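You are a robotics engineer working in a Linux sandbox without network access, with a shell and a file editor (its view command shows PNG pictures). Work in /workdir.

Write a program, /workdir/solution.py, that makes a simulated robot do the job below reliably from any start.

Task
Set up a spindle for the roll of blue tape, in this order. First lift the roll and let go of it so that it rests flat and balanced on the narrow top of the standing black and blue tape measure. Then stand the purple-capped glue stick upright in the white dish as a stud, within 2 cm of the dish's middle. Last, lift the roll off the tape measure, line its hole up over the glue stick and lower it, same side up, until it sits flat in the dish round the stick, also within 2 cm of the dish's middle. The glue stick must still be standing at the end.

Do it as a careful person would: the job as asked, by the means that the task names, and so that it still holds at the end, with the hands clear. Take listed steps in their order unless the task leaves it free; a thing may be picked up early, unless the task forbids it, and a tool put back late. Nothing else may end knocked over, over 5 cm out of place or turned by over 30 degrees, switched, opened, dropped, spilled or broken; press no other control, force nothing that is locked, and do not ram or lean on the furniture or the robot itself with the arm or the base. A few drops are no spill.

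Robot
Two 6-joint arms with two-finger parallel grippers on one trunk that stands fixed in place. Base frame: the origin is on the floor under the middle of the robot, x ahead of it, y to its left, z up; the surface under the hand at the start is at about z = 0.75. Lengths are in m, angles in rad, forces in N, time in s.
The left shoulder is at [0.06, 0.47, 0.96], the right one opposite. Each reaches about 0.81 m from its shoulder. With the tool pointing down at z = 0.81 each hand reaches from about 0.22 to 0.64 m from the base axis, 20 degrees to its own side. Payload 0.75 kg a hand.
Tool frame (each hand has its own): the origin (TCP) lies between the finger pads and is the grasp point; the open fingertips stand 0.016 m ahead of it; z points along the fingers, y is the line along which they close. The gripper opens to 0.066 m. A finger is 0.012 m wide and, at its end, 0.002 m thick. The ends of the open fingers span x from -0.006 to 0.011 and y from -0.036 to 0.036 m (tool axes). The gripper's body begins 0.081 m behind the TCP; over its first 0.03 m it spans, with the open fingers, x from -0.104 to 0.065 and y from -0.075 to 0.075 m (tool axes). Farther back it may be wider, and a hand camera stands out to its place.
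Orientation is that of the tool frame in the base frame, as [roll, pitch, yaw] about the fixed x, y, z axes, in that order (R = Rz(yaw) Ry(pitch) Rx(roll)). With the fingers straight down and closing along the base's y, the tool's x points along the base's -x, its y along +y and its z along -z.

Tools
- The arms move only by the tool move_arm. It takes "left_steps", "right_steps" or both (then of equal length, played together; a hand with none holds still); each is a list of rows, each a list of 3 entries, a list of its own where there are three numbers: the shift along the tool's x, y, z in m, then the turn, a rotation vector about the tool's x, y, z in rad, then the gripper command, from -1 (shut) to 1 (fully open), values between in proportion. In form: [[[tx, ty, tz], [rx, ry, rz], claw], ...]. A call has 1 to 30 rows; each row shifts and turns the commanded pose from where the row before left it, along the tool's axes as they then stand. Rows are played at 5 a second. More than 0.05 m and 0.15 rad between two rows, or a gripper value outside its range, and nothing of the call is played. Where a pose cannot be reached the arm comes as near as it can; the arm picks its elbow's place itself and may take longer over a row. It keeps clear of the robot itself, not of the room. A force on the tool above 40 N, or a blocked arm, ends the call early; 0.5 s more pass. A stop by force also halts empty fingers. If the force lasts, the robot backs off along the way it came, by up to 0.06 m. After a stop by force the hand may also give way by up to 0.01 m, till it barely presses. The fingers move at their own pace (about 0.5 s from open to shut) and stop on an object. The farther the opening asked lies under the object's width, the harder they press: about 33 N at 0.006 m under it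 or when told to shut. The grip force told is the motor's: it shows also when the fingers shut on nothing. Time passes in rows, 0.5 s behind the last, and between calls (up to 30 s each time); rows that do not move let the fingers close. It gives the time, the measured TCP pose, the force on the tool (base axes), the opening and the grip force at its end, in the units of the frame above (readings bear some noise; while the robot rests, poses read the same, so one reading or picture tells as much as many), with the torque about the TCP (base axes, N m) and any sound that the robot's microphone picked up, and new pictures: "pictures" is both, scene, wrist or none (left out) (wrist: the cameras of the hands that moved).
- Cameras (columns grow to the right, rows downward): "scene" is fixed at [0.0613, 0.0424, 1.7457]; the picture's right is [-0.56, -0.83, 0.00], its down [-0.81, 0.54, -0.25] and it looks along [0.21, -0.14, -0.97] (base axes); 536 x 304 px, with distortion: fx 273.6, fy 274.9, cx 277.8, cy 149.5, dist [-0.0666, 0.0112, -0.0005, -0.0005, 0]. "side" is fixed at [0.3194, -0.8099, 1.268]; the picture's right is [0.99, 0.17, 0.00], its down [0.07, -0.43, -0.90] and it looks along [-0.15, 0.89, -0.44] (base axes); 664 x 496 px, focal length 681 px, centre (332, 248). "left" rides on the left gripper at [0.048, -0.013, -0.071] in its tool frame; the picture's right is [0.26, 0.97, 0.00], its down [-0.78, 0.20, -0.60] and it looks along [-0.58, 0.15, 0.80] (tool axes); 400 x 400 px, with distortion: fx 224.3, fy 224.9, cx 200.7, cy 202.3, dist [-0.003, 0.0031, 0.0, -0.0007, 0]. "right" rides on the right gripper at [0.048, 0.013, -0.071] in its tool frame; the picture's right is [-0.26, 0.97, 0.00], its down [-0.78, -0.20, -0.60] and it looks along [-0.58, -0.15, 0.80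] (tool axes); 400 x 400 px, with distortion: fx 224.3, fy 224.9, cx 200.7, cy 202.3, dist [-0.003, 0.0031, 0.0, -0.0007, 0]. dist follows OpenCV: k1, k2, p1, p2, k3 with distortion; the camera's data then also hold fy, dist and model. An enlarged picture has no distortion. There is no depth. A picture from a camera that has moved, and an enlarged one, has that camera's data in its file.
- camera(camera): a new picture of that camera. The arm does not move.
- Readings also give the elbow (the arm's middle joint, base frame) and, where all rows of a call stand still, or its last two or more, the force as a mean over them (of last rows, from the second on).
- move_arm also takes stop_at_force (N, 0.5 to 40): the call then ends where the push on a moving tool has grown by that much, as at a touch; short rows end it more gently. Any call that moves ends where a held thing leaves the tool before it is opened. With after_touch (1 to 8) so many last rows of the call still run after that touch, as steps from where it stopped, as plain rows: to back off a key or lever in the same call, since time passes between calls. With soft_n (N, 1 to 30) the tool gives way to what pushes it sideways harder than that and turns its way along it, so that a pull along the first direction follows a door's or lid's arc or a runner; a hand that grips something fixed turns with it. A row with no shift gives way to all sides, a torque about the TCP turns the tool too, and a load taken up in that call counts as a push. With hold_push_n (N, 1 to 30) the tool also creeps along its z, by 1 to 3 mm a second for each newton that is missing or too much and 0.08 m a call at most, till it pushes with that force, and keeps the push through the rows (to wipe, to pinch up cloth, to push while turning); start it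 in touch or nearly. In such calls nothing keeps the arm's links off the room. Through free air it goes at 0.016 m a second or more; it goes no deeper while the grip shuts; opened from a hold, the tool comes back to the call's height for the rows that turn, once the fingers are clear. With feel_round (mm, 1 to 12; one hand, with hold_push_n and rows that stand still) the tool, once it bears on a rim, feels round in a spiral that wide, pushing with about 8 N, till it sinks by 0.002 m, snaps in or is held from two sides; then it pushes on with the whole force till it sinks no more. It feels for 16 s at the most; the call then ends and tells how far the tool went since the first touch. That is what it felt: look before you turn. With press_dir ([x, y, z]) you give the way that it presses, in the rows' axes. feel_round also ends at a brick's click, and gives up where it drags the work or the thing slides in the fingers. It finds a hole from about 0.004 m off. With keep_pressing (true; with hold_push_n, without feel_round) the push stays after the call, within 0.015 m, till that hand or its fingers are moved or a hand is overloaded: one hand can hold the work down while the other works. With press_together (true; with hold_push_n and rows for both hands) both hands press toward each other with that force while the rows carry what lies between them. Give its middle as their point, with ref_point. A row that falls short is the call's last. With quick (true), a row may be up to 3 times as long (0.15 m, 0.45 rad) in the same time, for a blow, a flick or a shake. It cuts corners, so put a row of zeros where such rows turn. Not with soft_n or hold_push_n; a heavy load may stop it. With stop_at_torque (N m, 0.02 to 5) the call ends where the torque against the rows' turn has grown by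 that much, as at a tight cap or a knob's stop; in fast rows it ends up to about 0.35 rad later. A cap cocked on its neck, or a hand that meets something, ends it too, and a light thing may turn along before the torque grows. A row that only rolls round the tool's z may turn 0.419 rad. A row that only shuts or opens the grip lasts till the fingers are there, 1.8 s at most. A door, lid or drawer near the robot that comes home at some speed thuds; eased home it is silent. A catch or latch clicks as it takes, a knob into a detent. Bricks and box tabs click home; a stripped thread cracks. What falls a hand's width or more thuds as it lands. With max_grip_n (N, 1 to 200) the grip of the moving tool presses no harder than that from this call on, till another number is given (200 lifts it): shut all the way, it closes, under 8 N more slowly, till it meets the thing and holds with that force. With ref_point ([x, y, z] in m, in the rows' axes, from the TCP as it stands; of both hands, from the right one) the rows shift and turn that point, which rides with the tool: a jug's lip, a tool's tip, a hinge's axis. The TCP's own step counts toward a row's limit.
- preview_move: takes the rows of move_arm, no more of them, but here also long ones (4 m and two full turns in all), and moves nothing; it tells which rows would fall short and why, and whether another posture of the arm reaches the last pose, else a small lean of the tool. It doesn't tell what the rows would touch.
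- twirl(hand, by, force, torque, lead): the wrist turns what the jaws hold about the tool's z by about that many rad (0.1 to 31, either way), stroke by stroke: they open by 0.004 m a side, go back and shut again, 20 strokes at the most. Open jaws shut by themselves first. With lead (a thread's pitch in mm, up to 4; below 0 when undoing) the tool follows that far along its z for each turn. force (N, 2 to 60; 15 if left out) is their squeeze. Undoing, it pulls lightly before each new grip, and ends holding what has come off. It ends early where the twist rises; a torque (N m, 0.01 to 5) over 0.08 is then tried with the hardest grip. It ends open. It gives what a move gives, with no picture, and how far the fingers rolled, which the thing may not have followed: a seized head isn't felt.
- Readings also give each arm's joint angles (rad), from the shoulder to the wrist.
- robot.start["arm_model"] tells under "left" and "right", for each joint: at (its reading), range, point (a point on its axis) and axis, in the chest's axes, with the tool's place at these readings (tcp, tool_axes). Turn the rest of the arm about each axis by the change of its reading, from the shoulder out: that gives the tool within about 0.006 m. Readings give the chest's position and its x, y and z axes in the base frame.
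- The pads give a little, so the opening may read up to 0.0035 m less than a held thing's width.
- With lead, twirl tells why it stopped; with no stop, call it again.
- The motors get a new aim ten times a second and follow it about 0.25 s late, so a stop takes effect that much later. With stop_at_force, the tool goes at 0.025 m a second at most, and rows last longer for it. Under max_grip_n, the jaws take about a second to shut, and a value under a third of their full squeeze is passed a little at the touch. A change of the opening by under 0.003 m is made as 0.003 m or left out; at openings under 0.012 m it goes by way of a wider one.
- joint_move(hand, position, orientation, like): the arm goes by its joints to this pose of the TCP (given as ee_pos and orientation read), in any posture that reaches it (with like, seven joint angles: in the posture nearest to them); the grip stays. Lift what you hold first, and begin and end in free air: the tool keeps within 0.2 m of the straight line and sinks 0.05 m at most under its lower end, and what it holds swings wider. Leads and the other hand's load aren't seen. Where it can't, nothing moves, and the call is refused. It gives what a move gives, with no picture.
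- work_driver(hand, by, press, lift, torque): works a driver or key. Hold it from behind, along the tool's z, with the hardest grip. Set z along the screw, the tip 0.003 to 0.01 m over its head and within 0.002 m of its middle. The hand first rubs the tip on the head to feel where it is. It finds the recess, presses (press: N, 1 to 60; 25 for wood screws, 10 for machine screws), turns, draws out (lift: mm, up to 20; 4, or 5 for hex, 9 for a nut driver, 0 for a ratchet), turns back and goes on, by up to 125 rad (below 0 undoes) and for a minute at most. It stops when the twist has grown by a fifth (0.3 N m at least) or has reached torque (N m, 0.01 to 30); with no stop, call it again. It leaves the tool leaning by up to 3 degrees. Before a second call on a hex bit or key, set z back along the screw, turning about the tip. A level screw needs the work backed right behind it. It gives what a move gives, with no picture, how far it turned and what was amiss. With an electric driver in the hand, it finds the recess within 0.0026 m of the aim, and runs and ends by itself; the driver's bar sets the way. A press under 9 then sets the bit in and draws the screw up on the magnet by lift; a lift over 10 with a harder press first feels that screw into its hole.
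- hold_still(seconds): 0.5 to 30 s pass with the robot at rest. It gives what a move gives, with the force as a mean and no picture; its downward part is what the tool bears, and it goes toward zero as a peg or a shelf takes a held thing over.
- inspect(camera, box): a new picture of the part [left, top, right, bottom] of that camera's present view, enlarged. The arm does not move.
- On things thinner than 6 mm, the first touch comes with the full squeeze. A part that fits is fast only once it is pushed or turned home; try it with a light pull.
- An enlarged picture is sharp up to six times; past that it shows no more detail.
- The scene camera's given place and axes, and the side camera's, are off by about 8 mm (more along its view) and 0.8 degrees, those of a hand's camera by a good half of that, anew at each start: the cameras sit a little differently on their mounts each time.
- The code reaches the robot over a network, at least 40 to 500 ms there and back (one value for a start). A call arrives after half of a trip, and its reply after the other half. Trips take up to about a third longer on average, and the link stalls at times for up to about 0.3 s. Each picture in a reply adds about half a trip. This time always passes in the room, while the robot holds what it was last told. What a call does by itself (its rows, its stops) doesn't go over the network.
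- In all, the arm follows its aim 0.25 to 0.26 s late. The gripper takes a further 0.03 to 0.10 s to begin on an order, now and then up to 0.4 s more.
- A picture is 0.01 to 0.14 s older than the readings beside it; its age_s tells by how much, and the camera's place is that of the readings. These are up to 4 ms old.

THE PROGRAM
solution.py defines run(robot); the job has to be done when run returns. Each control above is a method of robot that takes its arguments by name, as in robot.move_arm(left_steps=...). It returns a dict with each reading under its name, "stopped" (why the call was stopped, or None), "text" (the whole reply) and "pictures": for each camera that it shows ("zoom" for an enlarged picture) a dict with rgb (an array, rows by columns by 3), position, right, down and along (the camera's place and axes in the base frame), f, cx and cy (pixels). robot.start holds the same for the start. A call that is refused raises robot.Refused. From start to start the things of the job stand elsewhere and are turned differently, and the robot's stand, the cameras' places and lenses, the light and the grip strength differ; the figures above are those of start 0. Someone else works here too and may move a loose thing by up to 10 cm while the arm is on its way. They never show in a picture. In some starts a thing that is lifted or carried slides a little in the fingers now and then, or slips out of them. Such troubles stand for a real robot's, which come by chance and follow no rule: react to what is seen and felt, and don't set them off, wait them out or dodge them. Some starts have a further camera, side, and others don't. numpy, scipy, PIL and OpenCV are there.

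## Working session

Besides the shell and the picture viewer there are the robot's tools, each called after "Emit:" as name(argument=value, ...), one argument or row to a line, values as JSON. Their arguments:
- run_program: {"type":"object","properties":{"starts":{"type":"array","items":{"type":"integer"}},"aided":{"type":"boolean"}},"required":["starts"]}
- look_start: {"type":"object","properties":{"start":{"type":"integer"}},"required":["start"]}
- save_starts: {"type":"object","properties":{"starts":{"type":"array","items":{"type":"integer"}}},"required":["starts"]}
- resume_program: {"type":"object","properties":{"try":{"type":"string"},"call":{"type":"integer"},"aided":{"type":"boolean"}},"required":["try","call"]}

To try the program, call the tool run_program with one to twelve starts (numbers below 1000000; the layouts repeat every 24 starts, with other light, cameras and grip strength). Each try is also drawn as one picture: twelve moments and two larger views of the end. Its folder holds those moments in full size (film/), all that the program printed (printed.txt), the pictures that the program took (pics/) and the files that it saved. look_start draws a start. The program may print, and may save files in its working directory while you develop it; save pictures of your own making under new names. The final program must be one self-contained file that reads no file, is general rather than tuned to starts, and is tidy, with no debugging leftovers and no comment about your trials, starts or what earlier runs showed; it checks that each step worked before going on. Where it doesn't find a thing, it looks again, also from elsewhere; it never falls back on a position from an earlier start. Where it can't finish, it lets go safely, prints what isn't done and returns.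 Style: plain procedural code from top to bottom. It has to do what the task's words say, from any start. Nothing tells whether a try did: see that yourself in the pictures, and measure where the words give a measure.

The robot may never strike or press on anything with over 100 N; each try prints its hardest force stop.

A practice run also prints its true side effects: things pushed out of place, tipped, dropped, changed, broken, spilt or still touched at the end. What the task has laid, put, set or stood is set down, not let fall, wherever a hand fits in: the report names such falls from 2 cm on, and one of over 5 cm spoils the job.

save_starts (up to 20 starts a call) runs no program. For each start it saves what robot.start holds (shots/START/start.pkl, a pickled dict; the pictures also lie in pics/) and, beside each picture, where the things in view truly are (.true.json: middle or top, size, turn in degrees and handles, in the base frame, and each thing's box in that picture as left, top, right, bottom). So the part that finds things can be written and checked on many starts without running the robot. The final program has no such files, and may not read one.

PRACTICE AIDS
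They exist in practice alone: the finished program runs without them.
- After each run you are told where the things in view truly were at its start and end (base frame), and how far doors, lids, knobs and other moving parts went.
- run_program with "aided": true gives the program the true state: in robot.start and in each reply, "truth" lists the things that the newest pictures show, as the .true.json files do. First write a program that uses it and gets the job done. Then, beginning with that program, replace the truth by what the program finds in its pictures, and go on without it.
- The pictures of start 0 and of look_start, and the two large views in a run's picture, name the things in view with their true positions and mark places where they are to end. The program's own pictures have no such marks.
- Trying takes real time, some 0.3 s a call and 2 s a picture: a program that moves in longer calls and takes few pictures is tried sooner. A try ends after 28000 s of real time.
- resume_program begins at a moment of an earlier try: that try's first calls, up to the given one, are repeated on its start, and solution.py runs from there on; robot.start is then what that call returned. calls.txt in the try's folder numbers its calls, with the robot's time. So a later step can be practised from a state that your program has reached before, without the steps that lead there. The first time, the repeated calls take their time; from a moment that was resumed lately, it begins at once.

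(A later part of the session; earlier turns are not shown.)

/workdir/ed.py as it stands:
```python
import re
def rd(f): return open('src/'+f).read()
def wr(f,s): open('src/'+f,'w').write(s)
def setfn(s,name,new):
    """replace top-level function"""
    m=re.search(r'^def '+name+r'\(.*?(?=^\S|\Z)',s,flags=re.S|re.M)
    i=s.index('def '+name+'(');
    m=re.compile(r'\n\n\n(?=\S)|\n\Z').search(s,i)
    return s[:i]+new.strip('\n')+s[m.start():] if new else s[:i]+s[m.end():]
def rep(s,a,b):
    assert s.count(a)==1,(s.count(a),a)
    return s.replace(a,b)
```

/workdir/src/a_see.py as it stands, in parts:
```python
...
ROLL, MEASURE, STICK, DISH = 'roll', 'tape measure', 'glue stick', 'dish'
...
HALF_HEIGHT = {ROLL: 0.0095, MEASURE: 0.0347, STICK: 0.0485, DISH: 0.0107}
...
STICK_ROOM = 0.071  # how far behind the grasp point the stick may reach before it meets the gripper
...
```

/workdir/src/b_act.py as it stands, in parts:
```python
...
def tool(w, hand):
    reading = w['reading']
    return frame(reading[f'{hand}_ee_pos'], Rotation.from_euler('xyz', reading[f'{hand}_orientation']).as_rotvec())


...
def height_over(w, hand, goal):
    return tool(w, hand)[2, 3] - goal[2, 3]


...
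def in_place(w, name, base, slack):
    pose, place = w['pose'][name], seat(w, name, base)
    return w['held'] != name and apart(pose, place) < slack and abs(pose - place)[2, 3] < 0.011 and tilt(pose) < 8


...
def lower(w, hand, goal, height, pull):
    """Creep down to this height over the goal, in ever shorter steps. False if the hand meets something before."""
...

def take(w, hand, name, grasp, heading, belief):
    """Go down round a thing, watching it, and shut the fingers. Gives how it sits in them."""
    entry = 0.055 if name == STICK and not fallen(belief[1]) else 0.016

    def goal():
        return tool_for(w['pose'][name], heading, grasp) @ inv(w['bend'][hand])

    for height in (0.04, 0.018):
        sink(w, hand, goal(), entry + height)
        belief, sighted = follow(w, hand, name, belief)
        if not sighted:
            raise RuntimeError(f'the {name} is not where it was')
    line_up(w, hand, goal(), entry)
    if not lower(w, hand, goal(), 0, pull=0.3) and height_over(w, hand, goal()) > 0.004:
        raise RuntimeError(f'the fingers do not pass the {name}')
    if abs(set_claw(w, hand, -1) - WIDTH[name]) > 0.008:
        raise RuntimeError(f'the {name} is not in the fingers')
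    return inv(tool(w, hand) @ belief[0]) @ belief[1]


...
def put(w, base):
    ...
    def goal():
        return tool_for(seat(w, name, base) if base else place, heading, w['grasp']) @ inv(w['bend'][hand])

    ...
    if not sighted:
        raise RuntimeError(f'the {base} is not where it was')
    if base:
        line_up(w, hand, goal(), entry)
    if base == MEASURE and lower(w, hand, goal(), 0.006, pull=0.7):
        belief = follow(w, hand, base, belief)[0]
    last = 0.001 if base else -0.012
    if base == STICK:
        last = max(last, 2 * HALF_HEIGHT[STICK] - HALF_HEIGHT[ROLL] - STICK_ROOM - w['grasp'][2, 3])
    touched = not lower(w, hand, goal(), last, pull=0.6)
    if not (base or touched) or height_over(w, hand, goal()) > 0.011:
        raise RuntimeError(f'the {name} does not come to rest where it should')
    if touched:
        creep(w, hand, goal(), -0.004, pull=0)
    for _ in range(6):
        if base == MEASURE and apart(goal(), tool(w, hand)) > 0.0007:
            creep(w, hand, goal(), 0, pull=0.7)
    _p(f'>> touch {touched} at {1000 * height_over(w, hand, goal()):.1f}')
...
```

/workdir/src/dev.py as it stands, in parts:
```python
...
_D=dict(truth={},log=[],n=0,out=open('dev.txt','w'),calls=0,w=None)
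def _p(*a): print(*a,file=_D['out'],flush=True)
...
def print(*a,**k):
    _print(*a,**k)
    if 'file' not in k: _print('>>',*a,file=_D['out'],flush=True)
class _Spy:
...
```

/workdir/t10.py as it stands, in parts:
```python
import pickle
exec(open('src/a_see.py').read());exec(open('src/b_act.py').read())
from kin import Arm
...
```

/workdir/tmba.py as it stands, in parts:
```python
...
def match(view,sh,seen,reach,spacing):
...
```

```bash
cd /workdir && python3 - <<'E'
exec(open('ed.py').read())
s=rd('b_act.py')
s=rep(s,'''def take(w, hand, name, grasp, heading, belief):''','''def headroom(grasp):
    """How far the roll is still above the dish's floor when the gripper comes down to the stick's top."""
    return 2 * HALF_HEIGHT[STICK] - HALF_HEIGHT[ROLL] - STICK_ROOM - grasp[2, 3]


def take(w, hand, name, grasp, heading, belief):''')
s=rep(s,'''    if not lower(w, hand, goal(), 0, pull=0.3) and height_over(w, hand, goal()) > 0.004:
''','''    last = headroom(grasp) if name == ROLL and in_place(w, ROLL, STICK, 0.02) else 0
    if not lower(w, hand, goal(), last, pull=0.3) and height_over(w, hand, goal()) > last + 0.004:
''')
s=rep(s,'''        last = max(last, 2 * HALF_HEIGHT[STICK] - HALF_HEIGHT[ROLL] - STICK_ROOM - w['grasp'][2, 3])
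''','''        last = max(last, headroom(w['grasp']))
''')
wr('b_act.py',s)
E
for f in $(grep -l "left the tool" runs/*/dev.txt); do echo "== $f"; n=$(grep -n "left the tool" $f | head -1 | cut -d: -f1); sed -n "1,${n}p" $f | grep ' by .* cost' | tail -1; sed -n "$((n-2)),$((n-1))p" $f | cut -c1-110;  sed -n "$((n+1)),$((n+1))p" $f | cut -c1-100; grep -c "left the tool" $f; done
```

```text
== runs/009_start4/dev.txt
>> roll to glue stick by right cost 1.99 lean 25
c153 t179 rise r at [280.6 108.3 908.2] err [-0.3  0.2  0.1] rot [-0.   0.4 -0.2] gap 60.8 F [-0.1  1.2 -7.4]
  fit52 c154 check_grasp roll q=0.86 pose [ 1.9 -0.1 13.6] tilt 154.1 rel [ 1.9 -0.1 13.6] d [-0.1 -0.   0.2] 
c155 t182 travel r at [289.1 -24.4 921.7] err [-35.8 450.1 -14.6] rot [ 2.3  0.2 93.3] gap 0.0 F [-1
1
== runs/013_start2/dev.txt
>> roll by left cost 0.91 lean 0
  fit348 c849 search tape measure q=0.20 pose [409.4 314.9 783. ] tilt 0.0 rel [-11.3 -43.8 124.5] d [1.7 1.6 
  fit349 c849 search tape measure q=0.23 pose [399.8 325.3 783. ] tilt 0.0 rel [  2.4 -39.7 119.9] d [-0.9  0.
>> Trying again: the roll is not in the fingers.
1
== runs/014_start12/dev.txt
>> roll by left cost 0.17 lean 5
  fit39 c133 search tape measure q=0.22 pose [458.7 116.3 783. ] tilt 0.0 rel [ -2.4 -98.2 142.1] d [ 3.2  0.7
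  fit40 c133 search tape measure q=0.14 pose [462.3  97.6 783. ] tilt 0.0 rel [ -16.  -110.1  144.7] d [ 5.4  
>> Setback: the roll is not in the fingers.
1
== runs/023_start48/dev.txt
>> roll by right cost 0.00 lean 0
c374 t384 rise short 0.9 r at [273.  -14.3 786.1] err [ 0.6  0.1 17.1] rot [ 0.2 -0.3  0.1] gap 61.0 F [ 9.6  
c375 t385 rise short -2.0 r at [271.9 -16.1 804.1] err [-1.5  0.3 35.1] rot [ 0.2 -0.1  0.2] gap 61.0 F [ 5.1 
>> Setback: the roll is not in the fingers.
1
== runs/023_start49/dev.txt
>> roll by left cost 1.82 lean 25
>> Setback: the tape measure is not where it was.
c193 t215 rise short -5.6 l at [428.7 237.7 900.7] err [-5.3  0.4  3.5] rot [-0.2  0.2 -0.2] gap 58.9 F [ -0.1
>> Setback: the roll is not in the fingers.
2
== runs/024_start68/dev.txt
>> roll by left cost 0.00 lean 0
  fit93 c101 search tape measure q=0.14 pose [435.  124.3 784.7] tilt 0.0 rel [ 32.9  -2.3 121.2] d [-6.3 -1.2
  fit94 c101 search tape measure q=0.21 pose [462.1 120.7 784.7] tilt 0.0 rel [  9.3   9.3 119.6] d [-1.7 -1.3
>> Setback: the roll is not in the fingers.
1
== runs/033_start13/dev.txt
>> roll by left cost 0.93 lean 25
c77 t87 travel l at [320.6 -89.2 951.8] err [1.2 1.  3.1] rot [ 0.6 -0.4  0.4] gap 58.6 F [-6.1  0.9  2.2]
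c78 t90 turn_over l at [389.5  10.7 952.8] err [ 2.8 -6.   1. ] rot [-1.1 -0.6 -0.4] gap 58.6 F [ 3.6 -2.2  4.
c81 t95 turn_over r at [ 301.5 -498.5 1072.9] err [-0.7 -0.3 -5.2] rot [-0.   0.7  0.1] gap 66.1 F [
1
== runs/036_start82/dev.txt
>> roll by right cost 1.27 lean 25
c297 t311 lower short 0.4 r at [ 309.6 -300.1  864.4] err [ 0.3 -0.  71.8] rot [-0.2 -0.1  0.2] gap 58.6 F [2.
c298 t312 lower short -0.9 r at [ 309.8 -300.5  851.5] err [ 0.2 -0.5 58.9] rot [-0.2 -0.2 -0. ] gap 58.6 F [1
>> Setback: the roll is not in the fingers.
1
```

```bash
cd /workdir && cat > src/droptest.py <<'E'


# ======================= forced drop test
_DROP=dict(left=None,done=False,name=ROLL)
_ga=_Spy.__getattr__
def _ga2(s,k):
    f=_ga(s,k)
    if k!='move_arm': return f
    def g(**a):
        w=_D['w']
        if _DROP['left'] is None:
            rng=np.random.default_rng(int(s.start['pictures']['scene']['rgb'].astype(np.int64).sum())+_SEED)
            _DROP['left']=rng.uniform(*_SPAN)
        key=w and w['held']==_DROP['name'] and w['hand']+'_steps'
        if not key or key not in a or _DROP['done'] or 'max_grip_n' in a or w['done']<_FROM: return f(**a)
        rows=a[key];cost=0.2*len(rows)+(0.1 if len(rows)<3 else 0.7)
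        _DROP['left']-=cost
        if _DROP['left']>0: return f(**a)
        _DROP['done']=True
        n=max(1,int(len(rows)*(1+_DROP['left']/cost)))
        z=[0,0,0]
        f(**{key:rows[:n]})
        _p('>> FORCED DROP at',tool(w,w['hand'])[:3,3]*1e3,'step',w['done'])
        for sq in (12,4): f(**{key:[[z,z,-1]]*3},max_grip_n=sq)
        f(**{key:[[z,z,1]]*3},max_grip_n=4)
        return f(**{key:[[z,z,-1]]*3},max_grip_n=200)
    return g
_Spy.__getattr__=_ga2
E
cat > mkdrop.sh <<'E'
#!/bin/bash
cd /workdir; (cat src/a_see.py src/b_act.py src/dev.py src/droptest.py; echo "_SEED=$1;_SPAN=($2,$3);_FROM=$4") > solution.py; python3 -m pyflakes solution.py
E
chmod +x mkdrop.sh
python3 - <<'E'
import re,glob
# time spent holding the roll, by the same measure
for f in sorted(glob.glob('/workdir/runs/036*/dev.txt'))[:6]:
    t=open(f).read().split('\n');out=[];cur=0;last=None
    for l in t:
        m=re.match(r'c\d+ t(\d+) (\w+).* gap (\S+)',l)
        if m:
            held=55<float(m[3])<63
            if held and last is not None: cur+=1
            if not held and cur: out.append(cur);cur=0
            last=int(m[1])
    print(f,out)
E
./mkdrop.sh 1 2 22 0
```

```text
/workdir/runs/036_start75/dev.txt [36, 36, 44]
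/workdir/runs/036_start76/dev.txt [37, 39]
/workdir/runs/036_start77/dev.txt [32, 36]
/workdir/runs/036_start78/dev.txt [38, 37]
/workdir/runs/036_start79/dev.txt [37, 41, 39]
/workdir/runs/036_start80/dev.txt [35, 35, 42]
python3.13: No module named pyflakes
```

```bash
cd /workdir && sed -i 's/; python3 -m pyflakes solution.py//' mkdrop.sh && ./mkdrop.sh 1 3 20 0 && python3 - <<'E'
s=open('/workdir/solution.py').read()
s+="""
_r2=run
def run(robot):
    global _FROM
    _FROM=2*int(np.random.default_rng(int(robot.start['pictures']['scene']['rgb'].astype(np.int64).sum())+7).random()<.6)
    _r2(robot)
"""
open('/workdir/solution.py','w').write(s)
E
```

```text
(no output)
```

Emit:
run_program(
  starts=[75,76,77,78,79,80,81,82,83,84,85,86],
  aided=true,
)

```text
start 75: the program ran to its end; ended at 505 s after 428 calls; force stops 0; side effects: none; picture: runs/037_start75/film.png
truly, at the start (base frame, m): insulating tape middle [0.363, -0.04, 0.759], turned -160.0 degrees; tape measure middle [0.41, 0.144, 0.783], turned 14.0 degrees; glue stick middle [0.428, -0.423, 0.798], turned -95.0 degrees; trinket dish middle [0.384, -0.168, 0.762], turned 118.0 degrees; spool of fishing line middle [0.365, -0.512, 0.76], turned -90.0 degrees; scale hook middle [0.531, 0.017, 0.757], turned to -0.1 degrees (shut -100.0, open 100.0); battery lid catch middle [0.586, 0.001, 0.778], turned to -0.0 degrees (shut 0.0, open 30.0); battery lid middle [0.6, 0.016, 0.778], turned to -0.0 degrees (shut 0.0, open 120.0); scale zero button middle [0.648, 0.015, 0.78], slid to -0.0 (shut 0.0, open 0.002); scale power button middle [0.649, 0.033, 0.78], slid to -0.0 (shut 0.0, open 0.002); scale unit button middle [0.648, -0.002, 0.78], slid to -0.0 (shut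 0.0, open 0.002); fish scale middle [0.655, 0.015, 0.764], turned -91.0 degrees; shad lure middle [0.634, 0.231, 0.757], turned -99.0 degrees; small link pack middle [0.667, 0.166, 0.754], turned -77.0 degrees; pliers middle [0.743, -0.502, 0.758], turned -82.0 degrees
truly, at the end (base frame, m): insulating tape middle [0.383, -0.169, 0.767], turned 165.0 degrees; tape measure middle [0.41, 0.144, 0.783], turned 14.0 degrees; glue stick middle [0.383, -0.17, 0.806], turned -60.0 degrees; trinket dish middle [0.384, -0.168, 0.762], turned 118.0 degrees; spool of fishing line middle [0.365, -0.512, 0.76], turned -90.0 degrees; laptop charger middle [0.275, 0.84, 0.8], turned -90.0 degrees; charging cord middle [0.61, 0.565, 0.755]
truly, parts that move: scale hook turns from -100 (shut) to 100 (open) degrees: -0.1 at the start, -0.1 to -0.1 on the way, -0.1 at the end; battery lid catch turns from 0 (shut) to 30 (open) degrees: -0 at the start, -0 to -0 on the way, -0 at the end; battery lid turns from 0 (shut) to 120 (open) degrees: -0 at the start, -0 to -0 on the way, -0 at the end; scale zero button slides from 0 (shut) to 2 (open) mm: -0 at the start, -0 to -0 on the way, -0 at the end; scale power button slides from 0 (shut) to 2 (open) mm: -0 at the start, -0 to -0 on the way, -0 at the end; scale unit button slides from 0 (shut) to 2 (open) mm: -0 at the start, -0 to -0 on the way, -0 at the end; scale ring turns from -100 (shut) to 100 (open) degrees: 15.1 at the start, 15.1 to 15.1 on the way, 15.1 at the end; load stem slides from -1 (shut) to 6 (open) mm: -0 at the start, -0 to -0 on the way, -0 at the end
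Setback: the roll is not in the fingers.
The spindle is set up.
calls 428 fits 144 cpu 17

start 76: the program ran to its end; ended at 620 s after 568 calls; force stops 0; side effects: none; picture: runs/037_start76/film.png
truly, at the start (base frame, m): insulating tape middle [0.301, -0.076, 0.759], turned -177.0 degrees; tape measure middle [0.284, 0.107, 0.783], turned 169.0 degrees; glue stick middle [0.426, -0.405, 0.798], turned 132.0 degrees; trinket dish middle [0.304, -0.401, 0.762], turned -80.0 degrees; spool of fishing line middle [0.365, -0.588, 0.76], turned -90.0 degrees; scale hook middle [0.531, -0.083, 0.757], turned to -0.1 degrees (shut -100.0, open 100.0); battery lid middle [0.6, -0.085, 0.778], turned to -0.0 degrees (shut 0.0, open 120.0); scale power button middle [0.648, -0.068, 0.78], slid to -0.0 (shut 0.0, open 0.002); scale zero button middle [0.648, -0.085, 0.78], slid to -0.0 (shut 0.0, open 0.002); scale unit button middle [0.648, -0.103, 0.78], slid to -0.0 (shut 0.0, open 0.002); fish scale middle [0.655, -0.085, 0.764], turned -91.0 degrees; shad lure middle [0.634, 0.131, 0.757], turned -99.0 degrees; small link pack middle [0.667, 0.065, 0.754], turned -77.0 degrees
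truly, at the end (base frame, m): insulating tape middle [0.306, -0.404, 0.767], turned 91.0 degrees; tape measure middle [0.284, 0.107, 0.783], turned 169.0 degrees; glue stick middle [0.306, -0.401, 0.806], turned 136.0 degrees; trinket dish middle [0.304, -0.401, 0.762], turned -80.0 degrees; spool of fishing line middle [0.365, -0.588, 0.76], turned -90.0 degrees; laptop charger middle [0.275, 0.74, 0.8], turned -90.0 degrees; charging cord middle [0.61, 0.465, 0.755]; large firm cushion middle [0.696, 0.644, 0.8], turned -90.0 degrees; lamp cord middle [0.671, 0.595, 0.784]
truly, parts that move: scale hook turns from -100 (shut) to 100 (open) degrees: -0.1 at the start, -0.1 to -0.1 on the way, -0.1 at the end; battery lid turns from 0 (shut) to 120 (open) degrees: -0 at the start, -0 to -0 on the way, -0 at the end; scale power button slides from 0 (shut) to 2 (open) mm: -0 at the start, -0 to -0 on the way, -0 at the end; scale zero button slides from 0 (shut) to 2 (open) mm: -0 at the start, -0 to -0 on the way, -0 at the end; scale unit button slides from 0 (shut) to 2 (open) mm: -0 at the start, -0 to -0 on the way, -0 at the end; link pack lid turns from 0 (shut) to 170 (open) degrees: -0 at the start, -0 to -0 on the way, -0 at the end; scale ring turns from -100 (shut) to 100 (open) degrees: 15.1 at the start, 15.1 to 15.1 on the way, 15.1 at the end; load stem slides from -1 (shut) to 6 (open) mm: -0 at the start, -0 to -0 on the way, -0 at the end
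Setback: the roll is not where it was.
Setback: the roll is not in the fingers.
The spindle is set up.
calls 568 fits 185 cpu 24

start 77: the program ran to its end; ended at 826 s after 827 calls; force stops 0; side effects: insulating tape was dropped, not set down; picture: runs/037_start77/film.png
truly, at the start (base frame, m): insulating tape middle [0.269, 0.173, 0.759], turned 25.0 degrees; tape measure middle [0.438, 0.336, 0.783], turned -135.0 degrees; glue stick middle [0.253, -0.149, 0.798], turned -53.0 degrees; trinket dish middle [0.458, 0.089, 0.762], turned 63.0 degrees; shad lure middle [0.634, 0.231, 0.757], turned -99.0 degrees; scale hook middle [0.531, 0.017, 0.757], turned to -0.1 degrees (shut -100.0, open 100.0); spool of fishing line middle [0.365, -0.322, 0.76], turned -90.0 degrees; scale ring middle [0.557, 0.016, 0.764], turned to 15.1 degrees (shut -100.0, open 100.0); small link pack middle [0.667, 0.166, 0.754], turned -77.0 degrees; earphone lead middle [0.692, 0.426, 0.751]; charging cord middle [0.61, 0.565, 0.755]; perch lure middle [0.721, 0.316, 0.757], turned -81.0 degrees; link pack lid middle [0.703, 0.171, 0.76], turned to -0.0 degrees (shut 0.0, open 170.0); battery lid middle [0.6, 0.016, 0.778], turned to -0.0 degrees (shut 0.0, open 120.0); lamp shade middle [0.764, 0.499, 0.999], turned to -0.0 degrees (shut -35.0, open 50.0)
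truly, at the end (base frame, m): insulating tape middle [0.457, 0.091, 0.767], turned 121.0 degrees; tape measure middle [0.437, 0.337, 0.783], turned -135.0 degrees; glue stick middle [0.459, 0.089, 0.806], turned -16.0 degrees; trinket dish middle [0.458, 0.089, 0.762], turned 63.0 degrees; spool of fishing line middle [0.365, -0.322, 0.76], turned -90.0 degrees; laptop charger middle [0.275, 0.84, 0.8], turned -90.0 degrees; charging cord middle [0.61, 0.565, 0.755]
truly, parts that move: scale hook turns from -100 (shut) to 100 (open) degrees: -0.1 at the start, -0.1 to -0.1 on the way, -0.1 at the end; scale ring turns from -100 (shut) to 100 (open) degrees: 15.1 at the start, 15.1 to 15.1 on the way, 15.1 at the end; link pack lid turns from 0 (shut) to 170 (open) degrees: -0 at the start, -0 to -0 on the way, -0 at the end; battery lid turns from 0 (shut) to 120 (open) degrees: -0 at the start, -0 to -0 on the way, -0 at the end; lamp shade turns from -35 (shut) to 50 (open) degrees: -0 at the start, -0 to -0 on the way, -0 at the end; scale power button slides from 0 (shut) to 2 (open) mm: -0 at the start, -0 to -0 on the way, -0 at the end; scale zero button slides from 0 (shut) to 2 (open) mm: -0 at the start, -0 to -0 on the way, -0 at the end; scale unit button slides from 0 (shut) to 2 (open) mm: -0 at the start, -0 to -0 on the way, -0 at the end
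Setback: the roll is not in the fingers.
Setback: the roll is not in the fingers.
Setback: the roll is not where it was.
Setback: the roll is not in the fingers.
Setback: the roll is not in the fingers.
The spindle is set up.
calls 827 fits 300 cpu 40

start 78: the program ran to its end; ended at 394 s after 393 calls; force stops 0; side effects: none; picture: runs/037_start78/film.png
truly, at the start (base frame, m): insulating tape middle [0.322, 0.044, 0.759], turned 57.0 degrees; tape measure middle [0.393, 0.168, 0.783], turned 41.0 degrees; glue stick middle [0.432, -0.271, 0.798], turned 153.0 degrees; trinket dish middle [0.45, 0.013, 0.762], turned -82.0 degrees; scale hook middle [0.531, -0.033, 0.757], turned to -0.1 degrees (shut -100.0, open 100.0); scale ring middle [0.557, -0.034, 0.764], turned to 15.1 degrees (shut -100.0, open 100.0); load stem middle [0.568, -0.034, 0.764], slid to -0.0 (shut -0.001, open 0.006); battery lid middle [0.6, -0.035, 0.778], turned to -0.0 degrees (shut 0.0, open 120.0); treble hook middle [0.6, 0.196, 0.757], turned 170.0 degrees; treble hook middle [0.608, 0.146, 0.757], turned 175.0 degrees; shad lure middle [0.634, 0.181, 0.757], turned -99.0 degrees; scale unit button middle [0.648, -0.053, 0.78], slid to -0.0 (shut 0.0, open 0.002); spool of fishing line middle [0.462, -0.41, 0.76], turned -90.0 degrees; scale zero button middle [0.648, -0.035, 0.78], slid to -0.0 (shut 0.0, open 0.002); scale power button middle [0.648, -0.018, 0.78], slid to -0.0 (shut 0.0, open 0.002); fish scale middle [0.655, -0.035, 0.764], turned -91.0 degrees
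truly, at the end (base frame, m): insulating tape middle [0.447, 0.01, 0.767], turned 69.0 degrees; tape measure middle [0.393, 0.168, 0.783], turned 41.0 degrees; glue stick middle [0.448, 0.01, 0.806], turned 179.0 degrees; trinket dish middle [0.45, 0.013, 0.762], turned -82.0 degrees; spool of fishing line middle [0.462, -0.41, 0.76], turned -90.0 degrees; laptop charger middle [0.275, 0.79, 0.8], turned -90.0 degrees; charging cord middle [0.61, 0.515, 0.755]
truly, parts that move: scale hook turns from -100 (shut) to 100 (open) degrees: -0.1 at the start, -0.1 to -0.1 on the way, -0.1 at the end; scale ring turns from -100 (shut) to 100 (open) degrees: 15.1 at the start, 15.1 to 15.1 on the way, 15.1 at the end; load stem slides from -1 (shut) to 6 (open) mm: -0 at the start, -0 to -0 on the way, -0 at the end; battery lid turns from 0 (shut) to 120 (open) degrees: -0 at the start, -0 to -0 on the way, -0 at the end; scale unit button slides from 0 (shut) to 2 (open) mm: -0 at the start, -0 to -0 on the way, -0 at the end; scale zero button slides from 0 (shut) to 2 (open) mm: -0 at the start, -0 to -0 on the way, -0 at the end; scale power button slides from 0 (shut) to 2 (open) mm: -0 at the start, -0 to -0 on the way, -0 at the end; link pack lid turns from 0 (shut) to 170 (open) degrees: -0 at the start, -0 to -0 on the way, -0 at the end
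Setback: the roll is not in the fingers.
The spindle is set up.
calls 393 fits 147 cpu 17

start 79: the program ran to its end; ended at 615 s after 678 calls; force stops 0; side effects: none; picture: runs/037_start79/film.png
truly, at the start (base frame, m): insulating tape middle [0.383, 0.086, 0.759], turned -173.0 degrees; tape measure middle [0.461, 0.07, 0.783], turned 89.0 degrees; glue stick middle [0.342, -0.377, 0.798], turned 18.0 degrees; trinket dish middle [0.382, -0.187, 0.762], turned 12.0 degrees; spool of fishing line middle [0.365, -0.447, 0.76], turned -90.0 degrees; scale hook middle [0.531, -0.033, 0.757], turned to -0.1 degrees (shut -100.0, open 100.0); battery lid middle [0.6, -0.035, 0.778], turned to -0.0 degrees (shut 0.0, open 120.0); scale power button middle [0.648, -0.018, 0.78], slid to -0.0 (shut 0.0, open 0.002); scale zero button middle [0.648, -0.035, 0.78], slid to -0.0 (shut 0.0, open 0.002); treble hook middle [0.608, 0.146, 0.757], turned 175.0 degrees; scale unit button middle [0.648, -0.053, 0.78], slid to -0.0 (shut 0.0, open 0.002); fish scale middle [0.655, -0.035, 0.764], turned -91.0 degrees; mouse pad middle [0.709, -0.195, 0.751], turned -91.0 degrees; computer mouse middle [0.728, -0.173, 0.771], turned -80.0 degrees; shad lure middle [0.634, 0.181, 0.757], turned -99.0 degrees; small link pack middle [0.667, 0.115, 0.754], turned -77.0 degrees
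truly, at the end (base frame, m): insulating tape middle [0.383, -0.188, 0.767], turned -133.0 degrees; tape measure middle [0.462, 0.07, 0.783], turned 89.0 degrees; glue stick middle [0.382, -0.186, 0.806], turned 44.0 degrees; trinket dish middle [0.382, -0.187, 0.762], turned 12.0 degrees; spool of fishing line middle [0.365, -0.447, 0.76], turned -90.0 degrees; laptop charger middle [0.275, 0.79, 0.8], turned -90.0 degrees; charging cord middle [0.61, 0.515, 0.755]
truly, parts that move: scale hook turns from -100 (shut) to 100 (open) degrees: -0.1 at the start, -0.1 to -0.1 on the way, -0.1 at the end; battery lid turns from 0 (shut) to 120 (open) degrees: -0 at the start, -0 to -0 on the way, -0 at the end; scale power button slides from 0 (shut) to 2 (open) mm: -0 at the start, -0 to -0 on the way, -0 at the end; scale zero button slides from 0 (shut) to 2 (open) mm: -0 at the start, -0 to -0 on the way, -0 at the end; scale unit button slides from 0 (shut) to 2 (open) mm: -0 at the start, -0 to -0 on the way, -0 at the end; link pack lid turns from 0 (shut) to 170 (open) degrees: -0 at the start, -0 to -0 on the way, -0 at the end; scale ring turns from -100 (shut) to 100 (open) degrees: 15.1 at the start, 15.1 to 15.1 on the way, 15.1 at the end; battery lid catch turns from 0 (shut) to 30 (open) degrees: -0 at the start, -0 to -0 on the way, -0 at the end
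Setback: the roll is not in the fingers.
The spindle is set up.
calls 678 fits 201 cpu 26

start 80: the program ran to its end; ended at 669 s after 743 calls; force stops 0; side effects: none; picture: runs/037_start80/film.png
truly, at the start (base frame, m): insulating tape middle [0.399, 0.038, 0.759], turned -140.0 degrees; tape measure middle [0.42, 0.192, 0.783], turned -12.0 degrees; glue stick middle [0.297, -0.181, 0.798], turned -98.0 degrees; trinket dish middle [0.45, -0.107, 0.762], turned -76.0 degrees; scale hook middle [0.531, -0.083, 0.757], turned to -0.1 degrees (shut -100.0, open 100.0); spool of fishing line middle [0.365, -0.428, 0.76], turned -90.0 degrees; battery lid catch middle [0.586, -0.099, 0.778], turned to -0.0 degrees (shut 0.0, open 30.0); battery lid middle [0.6, -0.085, 0.778], turned to -0.0 degrees (shut 0.0, open 120.0); scale unit button middle [0.648, -0.103, 0.78], slid to -0.0 (shut 0.0, open 0.002); scale zero button middle [0.648, -0.085, 0.78], slid to -0.0 (shut 0.0, open 0.002); fish scale middle [0.655, -0.085, 0.764], turned -91.0 degrees; shad lure middle [0.634, 0.131, 0.757], turned -99.0 degrees; mouse pad middle [0.709, -0.245, 0.751], turned -91.0 degrees; computer mouse middle [0.728, -0.223, 0.771], turned -80.0 degrees
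truly, at the end (base frame, m): insulating tape middle [0.449, -0.106, 0.767], turned -92.0 degrees; tape measure middle [0.42, 0.192, 0.783], turned -12.0 degrees; glue stick middle [0.45, -0.107, 0.806], turned -105.0 degrees; trinket dish middle [0.45, -0.107, 0.762], turned -76.0 degrees; spool of fishing line middle [0.365, -0.428, 0.76], turned -90.0 degrees; laptop charger middle [0.275, 0.74, 0.8], turned -90.0 degrees; lamp plug middle [0.275, 0.835, 0.786], turned -90.0 degrees; charging cord middle [0.61, 0.465, 0.755]; large firm cushion middle [0.696, 0.644, 0.8], turned -90.0 degrees; lamp cord middle [0.671, 0.595, 0.784]
truly, parts that move: scale hook turns from -100 (shut) to 100 (open) degrees: -0.1 at the start, -0.1 to -0.1 on the way, -0.1 at the end; battery lid catch turns from 0 (shut) to 30 (open) degrees: -0 at the start, -0 to -0 on the way, -0 at the end; battery lid turns from 0 (shut) to 120 (open) degrees: -0 at the start, -0 to -0 on the way, -0 at the end; scale unit button slides from 0 (shut) to 2 (open) mm: -0 at the start, -0 to -0 on the way, -0 at the end; scale zero button slides from 0 (shut) to 2 (open) mm: -0 at the start, -0 to -0 on the way, -0 at the end; link pack lid turns from 0 (shut) to 170 (open) degrees: -0 at the start, -0 to -0 on the way, -0 at the end; scale power button slides from 0 (shut) to 2 (open) mm: -0 at the start, -0 to -0 on the way, -0 at the end; load stem slides from -1 (shut) to 6 (open) mm: -0 at the start, -0 to -0 on the way, -0 at the end
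Setback: the roll is not in the fingers.
Setback: the roll is not where it was.
Setback: the roll is not in the fingers.
Setback: the hand does not line up.
The spindle is set up.
calls 743 fits 220 cpu 29

start 81: the program ran to its end; ended at 860 s after 907 calls; force stops 0; side effects: insulating tape was dropped, not set down; insulating tape was let fall 84 cm into its place; picture: runs/037_start81/film.png
truly, at the start (base frame, m): insulating tape middle [0.276, 0.187, 0.759], turned 152.0 degrees; tape measure middle [0.224, 0.345, 0.783], turned 62.0 degrees; glue stick middle [0.444, -0.096, 0.798], turned 5.0 degrees; trinket dish middle [0.293, -0.012, 0.762], turned -55.0 degrees; scale hook middle [0.363, 0.316, 0.757], turned to -0.1 degrees (shut -100.0, open 100.0); load stem middle [0.39, 0.342, 0.764], slid to -0.0 (shut -0.001, open 0.006); battery lid middle [0.413, 0.365, 0.778], turned to -0.0 degrees (shut 0.0, open 120.0); scale unit button middle [0.46, 0.386, 0.78], slid to -0.0 (shut 0.0, open 0.002); scale zero button middle [0.448, 0.398, 0.78], slid to -0.0 (shut 0.0, open 0.002); scale power button middle [0.436, 0.411, 0.78], slid to -0.0 (shut 0.0, open 0.002); fish scale middle [0.452, 0.403, 0.764], turned -46.0 degrees; computer mouse middle [0.601, 0.357, 0.771], turned -35.0 degrees; mouse pad middle [0.604, 0.329, 0.751], turned -45.0 degrees; treble hook middle [0.291, 0.498, 0.757], turned -140.0 degrees; spool of fishing line middle [0.607, -0.162, 0.76], turned -45.0 degrees; small link pack middle [0.355, 0.518, 0.754], turned -32.0 degrees
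truly, at the end (base frame, m): insulating tape middle [0.149, -0.11, 0.055], turned 137.0 degrees; tape measure middle [0.223, 0.346, 0.783], turned 62.0 degrees; glue stick middle [0.294, -0.012, 0.806], turned 24.0 degrees; trinket dish middle [0.293, -0.012, 0.762], turned -56.0 degrees; treble hook middle [0.291, 0.498, 0.757], turned -140.0 degrees; shad lure middle [0.285, 0.541, 0.757], turned -54.0 degrees; link pack lid middle [0.376, 0.547, 0.76], turned to -0.0 degrees (shut 0.0, open 170.0); small link pack middle [0.355, 0.518, 0.754], turned -32.0 degrees; scale power button middle [0.436, 0.411, 0.78], slid to -0.0 (shut 0.0, open 0.002); battery lid middle [0.413, 0.365, 0.778], turned to -0.0 degrees (shut 0.0, open 120.0); scale zero button middle [0.448, 0.398, 0.78], slid to -0.0 (shut 0.0, open 0.002); scale unit button middle [0.46, 0.386, 0.78], slid to -0.0 (shut 0.0, open 0.002); perch lure middle [0.286, 0.663, 0.757], turned -36.0 degrees; fish scale middle [0.452, 0.403, 0.764], turned -46.0 degrees; load stem middle [0.39, 0.342, 0.764], slid to -0.0 (shut -0.001, open 0.006); scale hook middle [0.363, 0.316, 0.757], turned to -0.1 degrees (shut -100.0, open 100.0)
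truly, parts that move: scale hook turns from -100 (shut) to 100 (open) degrees: -0.1 at the start, -0.1 to -0.1 on the way, -0.1 at the end; load stem slides from -1 (shut) to 6 (open) mm: -0 at the start, -0 to -0 on the way, -0 at the end; battery lid turns from 0 (shut) to 120 (open) degrees: -0 at the start, -0 to -0 on the way, -0 at the end; scale unit button slides from 0 (shut) to 2 (open) mm: -0 at the start, -0 to -0 on the way, -0 at the end; scale zero button slides from 0 (shut) to 2 (open) mm: -0 at the start, -0 to -0 on the way, -0 at the end; scale power button slides from 0 (shut) to 2 (open) mm: -0 at the start, -0 to -0 on the way, -0 at the end; link pack lid turns from 0 (shut) to 170 (open) degrees: -0 at the start, -0 to -0 on the way, -0 at the end; lamp shade turns from -35 (shut) to 50 (open) degrees: -0 at the start, -0 to -0 on the way, -0 at the end
Setback: the roll is not where it was.
Setback: the roll is not in the fingers.
Setback: the roll is not to be found.
Setback: the roll is not to be found.
Setback: the roll is not to be found.
Setback: the roll is not to be found.
Setback: the roll is not to be found.
Setback: the roll is not to be found.
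Setback: the roll is not to be found.
Setback: the roll is not to be found.
Setback: the roll is not to be found.
Setback: the roll is not to be found.
Setback: the roll is not to be found.
Setback: the roll is not to be found.
Setback: the roll is not to be found.
Setback: the roll is not to be found.
Not done: putting the roll on the glue stick, the last look at the spindle.
calls 907 fits 1179 cpu 123

start 82: the program ran to its end; ended at 774 s after 676 calls; force stops 0; side effects: none; picture: runs/037_start82/film.png
truly, at the start (base frame, m): insulating tape middle [0.27, -0.075, 0.759], turned -50.0 degrees; tape measure middle [0.302, 0.084, 0.783], turned -166.0 degrees; glue stick middle [0.455, -0.507, 0.798], turned 176.0 degrees; trinket dish middle [0.306, -0.301, 0.762], turned -13.0 degrees; scale hook middle [0.531, -0.033, 0.757], turned to -0.1 degrees (shut -100.0, open 100.0); scale ring middle [0.557, -0.034, 0.764], turned to 15.1 degrees (shut -100.0, open 100.0); load stem middle [0.568, -0.034, 0.764], slid to -0.0 (shut -0.001, open 0.006); battery lid middle [0.6, -0.034, 0.778], turned to -0.0 degrees (shut 0.0, open 120.0); spool of fishing line middle [0.365, -0.565, 0.76], turned -90.0 degrees; scale zero button middle [0.648, -0.035, 0.78], slid to -0.0 (shut 0.0, open 0.002); scale unit button middle [0.648, -0.052, 0.78], slid to -0.0 (shut 0.0, open 0.002); scale power button middle [0.649, -0.017, 0.78], slid to -0.0 (shut 0.0, open 0.002); fish scale middle [0.655, -0.035, 0.764], turned -91.0 degrees
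truly, at the end (base frame, m): insulating tape middle [0.309, -0.307, 0.767], turned -34.0 degrees; tape measure middle [0.311, 0.085, 0.783], turned -162.0 degrees; glue stick middle [0.307, -0.305, 0.806], turned -144.0 degrees; trinket dish middle [0.309, -0.304, 0.762], turned -18.0 degrees; spool of fishing line middle [0.365, -0.565, 0.76], turned -90.0 degrees; charging cord middle [0.61, 0.515, 0.755]
truly, parts that move: scale hook turns from -100 (shut) to 100 (open) degrees: -0.1 at the start, -0.1 to -0.1 on the way, -0.1 at the end; scale ring turns from -100 (shut) to 100 (open) degrees: 15.1 at the start, 15.1 to 15.1 on the way, 15.1 at the end; load stem slides from -1 (shut) to 6 (open) mm: -0 at the start, -0 to -0 on the way, -0 at the end; battery lid turns from 0 (shut) to 120 (open) degrees: -0 at the start, -0 to -0 on the way, -0 at the end; scale zero button slides from 0 (shut) to 2 (open) mm: -0 at the start, -0 to -0 on the way, -0 at the end; scale unit button slides from 0 (shut) to 2 (open) mm: -0 at the start, -0 to -0 on the way, -0 at the end; scale power button slides from 0 (shut) to 2 (open) mm: -0 at the start, -0 to -0 on the way, -0 at the end; link pack lid turns from 0 (shut) to 170 (open) degrees: -0 at the start, -0 to -0 on the way, -0 at the end
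Setback: the roll is not where it was.
Setback: the roll is not in the fingers.
Setback: the fingers do not pass the roll.
Setback: the fingers do not pass the roll.
Setback: the fingers do not pass the roll.
Setback: the fingers do not pass the roll.
The spindle is set up.
calls 676 fits 247 cpu 35

start 83: the program ran to its end; ended at 1269 s after 936 calls; force stops 0; side effects: none; picture: runs/037_start83/film.png
truly, at the start (base frame, m): insulating tape middle [0.334, 0.011, 0.759], turned -31.0 degrees; tape measure middle [0.371, 0.112, 0.783], turned -166.0 degrees; glue stick middle [0.453, -0.335, 0.798], turned 66.0 degrees; trinket dish middle [0.359, -0.229, 0.762], turned 121.0 degrees; scale hook middle [0.581, -0.033, 0.757], turned to -0.1 degrees (shut -100.0, open 100.0); spool of fishing line middle [0.415, -0.595, 0.76], turned -90.0 degrees; battery lid middle [0.65, -0.035, 0.778], turned to -0.0 degrees (shut 0.0, open 120.0); scale power button middle [0.698, -0.018, 0.78], slid to -0.0 (shut 0.0, open 0.002); scale zero button middle [0.698, -0.035, 0.78], slid to -0.0 (shut 0.0, open 0.002); scale unit button middle [0.698, -0.053, 0.78], slid to -0.0 (shut 0.0, open 0.002); fish scale middle [0.705, -0.035, 0.764], turned -91.0 degrees; shad lure middle [0.684, 0.181, 0.757], turned -99.0 degrees
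truly, at the end (base frame, m): insulating tape middle [0.358, -0.229, 0.767], turned 29.0 degrees; tape measure middle [0.381, 0.108, 0.783], turned -166.0 degrees; glue stick middle [0.359, -0.228, 0.806], turned 87.0 degrees; trinket dish middle [0.359, -0.229, 0.762], turned 121.0 degrees; spool of fishing line middle [0.415, -0.595, 0.76], turned -90.0 degrees; charging cord middle [0.66, 0.515, 0.755]
truly, parts that move: scale hook turns from -100 (shut) to 100 (open) degrees: -0.1 at the start, -0.1 to -0.1 on the way, -0.1 at the end; battery lid turns from 0 (shut) to 120 (open) degrees: -0 at the start, -0 to -0 on the way, -0 at the end; scale power button slides from 0 (shut) to 2 (open) mm: -0 at the start, -0 to -0 on the way, -0 at the end; scale zero button slides from 0 (shut) to 2 (open) mm: -0 at the start, -0 to -0 on the way, -0 at the end; scale unit button slides from 0 (shut) to 2 (open) mm: -0 at the start, -0 to -0 on the way, -0 at the end; link pack lid turns from 0 (shut) to 170 (open) degrees: -0 at the start, -0 to -0 on the way, -0 at the end; battery lid catch turns from 0 (shut) to 30 (open) degrees: -0 at the start, -0 to -0 on the way, -0 at the end; scale ring turns from -100 (shut) to 100 (open) degrees: 15.1 at the start, 15.1 to 15.1 on the way, 15.1 at the end
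Setback: the roll is not in the fingers.
Setback: the right hand does not see the roll.
Setback: the roll is not in the fingers.
The spindle is set up.
calls 936 fits 281 cpu 38

start 84: the program ran to its end; ended at 467 s after 526 calls; force stops 0; side effects: none; picture: runs/037_start84/film.png
truly, at the start (base frame, m): insulating tape middle [0.435, -0.182, 0.759], turned 16.0 degrees; tape measure middle [0.449, 0.126, 0.783], turned -108.0 degrees; glue stick middle [0.4, -0.43, 0.798], turned 155.0 degrees; trinket dish middle [0.455, -0.299, 0.762], turned -176.0 degrees; scale hook middle [0.581, -0.033, 0.757], turned to -0.1 degrees (shut -100.0, open 100.0); spool of fishing line middle [0.415, -0.569, 0.76], turned -90.0 degrees; battery lid catch middle [0.636, -0.049, 0.778], turned to -0.0 degrees (shut 0.0, open 30.0); battery lid middle [0.65, -0.034, 0.778], turned to -0.0 degrees (shut 0.0, open 120.0); scale power button middle [0.699, -0.017, 0.78], slid to -0.0 (shut 0.0, open 0.002); scale zero button middle [0.698, -0.035, 0.78], slid to -0.0 (shut 0.0, open 0.002); scale unit button middle [0.698, -0.052, 0.78], slid to -0.0 (shut 0.0, open 0.002)
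truly, at the end (base frame, m): insulating tape middle [0.454, -0.296, 0.767], turned -3.0 degrees; tape measure middle [0.449, 0.126, 0.783], turned -107.0 degrees; glue stick middle [0.456, -0.297, 0.806], turned 170.0 degrees; trinket dish middle [0.455, -0.299, 0.762], turned -176.0 degrees; spool of fishing line middle [0.415, -0.569, 0.76], turned -90.0 degrees
truly, parts that move: scale hook turns from -100 (shut) to 100 (open) degrees: -0.1 at the start, -0.1 to -0.1 on the way, -0.1 at the end; battery lid catch turns from 0 (shut) to 30 (open) degrees: -0 at the start, -0 to -0 on the way, -0 at the end; battery lid turns from 0 (shut) to 120 (open) degrees: -0 at the start, -0 to -0 on the way, -0 at the end; scale power button slides from 0 (shut) to 2 (open) mm: -0 at the start, -0 to -0 on the way, -0 at the end; scale zero button slides from 0 (shut) to 2 (open) mm: -0 at the start, -0 to -0 on the way, -0 at the end; scale unit button slides from 0 (shut) to 2 (open) mm: -0 at the start, -0 to -0 on the way, -0 at the end; link pack lid turns from 0 (shut) to 170 (open) degrees: -0 at the start, -0 to -0 on the way, -0 at the end; load stem slides from -1 (shut) to 6 (open) mm: -0 at the start, -0 to -0 on the way, -0 at the end
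Setback: the roll is not in the fingers.
The spindle is set up.
calls 526 fits 157 cpu 19

start 85: the program ran to its end; ended at 459 s after 433 calls; force stops 0; side effects: none; picture: runs/037_start85/film.png
truly, at the start (base frame, m): insulating tape middle [0.488, 0.028, 0.759], turned -3.0 degrees; tape measure middle [0.376, 0.243, 0.783], turned -137.0 degrees; glue stick middle [0.341, -0.33, 0.798], turned 9.0 degrees; trinket dish middle [0.502, -0.162, 0.762], turned -119.0 degrees; spool of fishing line middle [0.415, -0.492, 0.76], turned -90.0 degrees; scale hook middle [0.581, -0.033, 0.757], turned to -0.1 degrees (shut -100.0, open 100.0); scale ring middle [0.607, -0.034, 0.764], turned to 15.1 degrees (shut -100.0, open 100.0); load stem middle [0.618, -0.034, 0.764], slid to -0.0 (shut -0.001, open 0.006)
truly, at the end (base frame, m): insulating tape middle [0.502, -0.162, 0.767], turned -41.0 degrees; tape measure middle [0.375, 0.244, 0.783], turned -137.0 degrees; glue stick middle [0.503, -0.16, 0.806], turned 20.0 degrees; trinket dish middle [0.502, -0.162, 0.762], turned -119.0 degrees; spool of fishing line middle [0.415, -0.492, 0.76], turned -90.0 degrees
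truly, parts that move: scale hook turns from -100 (shut) to 100 (open) degrees: -0.1 at the start, -0.1 to -0.1 on the way, -0.1 at the end; scale ring turns from -100 (shut) to 100 (open) degrees: 15.1 at the start, 15.1 to 15.1 on the way, 15.1 at the end; load stem slides from -1 (shut) to 6 (open) mm: -0 at the start, -0 to -0 on the way, -0 at the end; battery lid turns from 0 (shut) to 120 (open) degrees: -0 at the start, -0 to -0 on the way, -0 at the end; scale power button slides from 0 (shut) to 2 (open) mm: -0 at the start, -0 to -0 on the way, -0 at the end; scale zero button slides from 0 (shut) to 2 (open) mm: -0 at the start, -0 to -0 on the way, -0 at the end; scale unit button slides from 0 (shut) to 2 (open) mm: -0 at the start, -0 to -0 on the way, -0 at the end; link pack lid turns from 0 (shut) to 170 (open) degrees: -0 at the start, -0 to -0 on the way, -0 at the end
Setback: the roll is not in the fingers.
The spindle is set up.
calls 433 fits 142 cpu 16

start 86: the program ran to its end; ended at 545 s after 559 calls; force stops 0; side effects: none; picture: runs/037_start86/film.png
truly, at the start (base frame, m): insulating tape middle [0.311, 0.009, 0.759], turned 74.0 degrees; tape measure middle [0.433, 0.076, 0.783], turned -65.0 degrees; glue stick middle [0.425, -0.353, 0.798], turned -145.0 degrees; trinket dish middle [0.299, -0.238, 0.762], turned -50.0 degrees; scale hook middle [0.531, -0.033, 0.757], turned to -0.1 degrees (shut -100.0, open 100.0); battery lid middle [0.6, -0.034, 0.778], turned to -0.0 degrees (shut 0.0, open 120.0); spool of fishing line middle [0.365, -0.541, 0.76], turned -90.0 degrees; scale zero button middle [0.648, -0.035, 0.78], slid to -0.0 (shut 0.0, open 0.002); scale unit button middle [0.648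, -0.052, 0.78], slid to -0.0 (shut 0.0, open 0.002); scale power button middle [0.649, -0.017, 0.78], slid to -0.0 (shut 0.0, open 0.002); fish scale middle [0.655, -0.035, 0.764], turned -91.0 degrees
truly, at the end (base frame, m): insulating tape middle [0.297, -0.237, 0.767], turned 90.0 degrees; tape measure middle [0.433, 0.076, 0.783], turned -65.0 degrees; glue stick middle [0.298, -0.238, 0.806], turned -121.0 degrees; trinket dish middle [0.299, -0.238, 0.762], turned -50.0 degrees; spool of fishing line middle [0.365, -0.541, 0.76], turned -90.0 degrees; charging cord middle [0.61, 0.515, 0.755]
truly, parts that move: scale hook turns from -100 (shut) to 100 (open) degrees: -0.1 at the start, -0.1 to -0.1 on the way, -0.1 at the end; battery lid turns from 0 (shut) to 120 (open) degrees: -0 at the start, -0 to -0 on the way, -0 at the end; scale zero button slides from 0 (shut) to 2 (open) mm: -0 at the start, -0 to -0 on the way, -0 at the end; scale unit button slides from 0 (shut) to 2 (open) mm: -0 at the start, -0 to -0 on the way, -0 at the end; scale power button slides from 0 (shut) to 2 (open) mm: -0 at the start, -0 to -0 on the way, -0 at the end; link pack lid turns from 0 (shut) to 170 (open) degrees: -0 at the start, -0 to -0 on the way, -0 at the end; load stem slides from -1 (shut) to 6 (open) mm: -0 at the start, -0 to -0 on the way, -0 at the end; battery lid catch turns from 0 (shut) to 30 (open) degrees: -0 at the start, -0 to -0 on the way, -0 at the end
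Setback: the roll is not where it was.
Setback: the roll is not in the fingers.
The spindle is set up.
calls 559 fits 207 cpu 26
```

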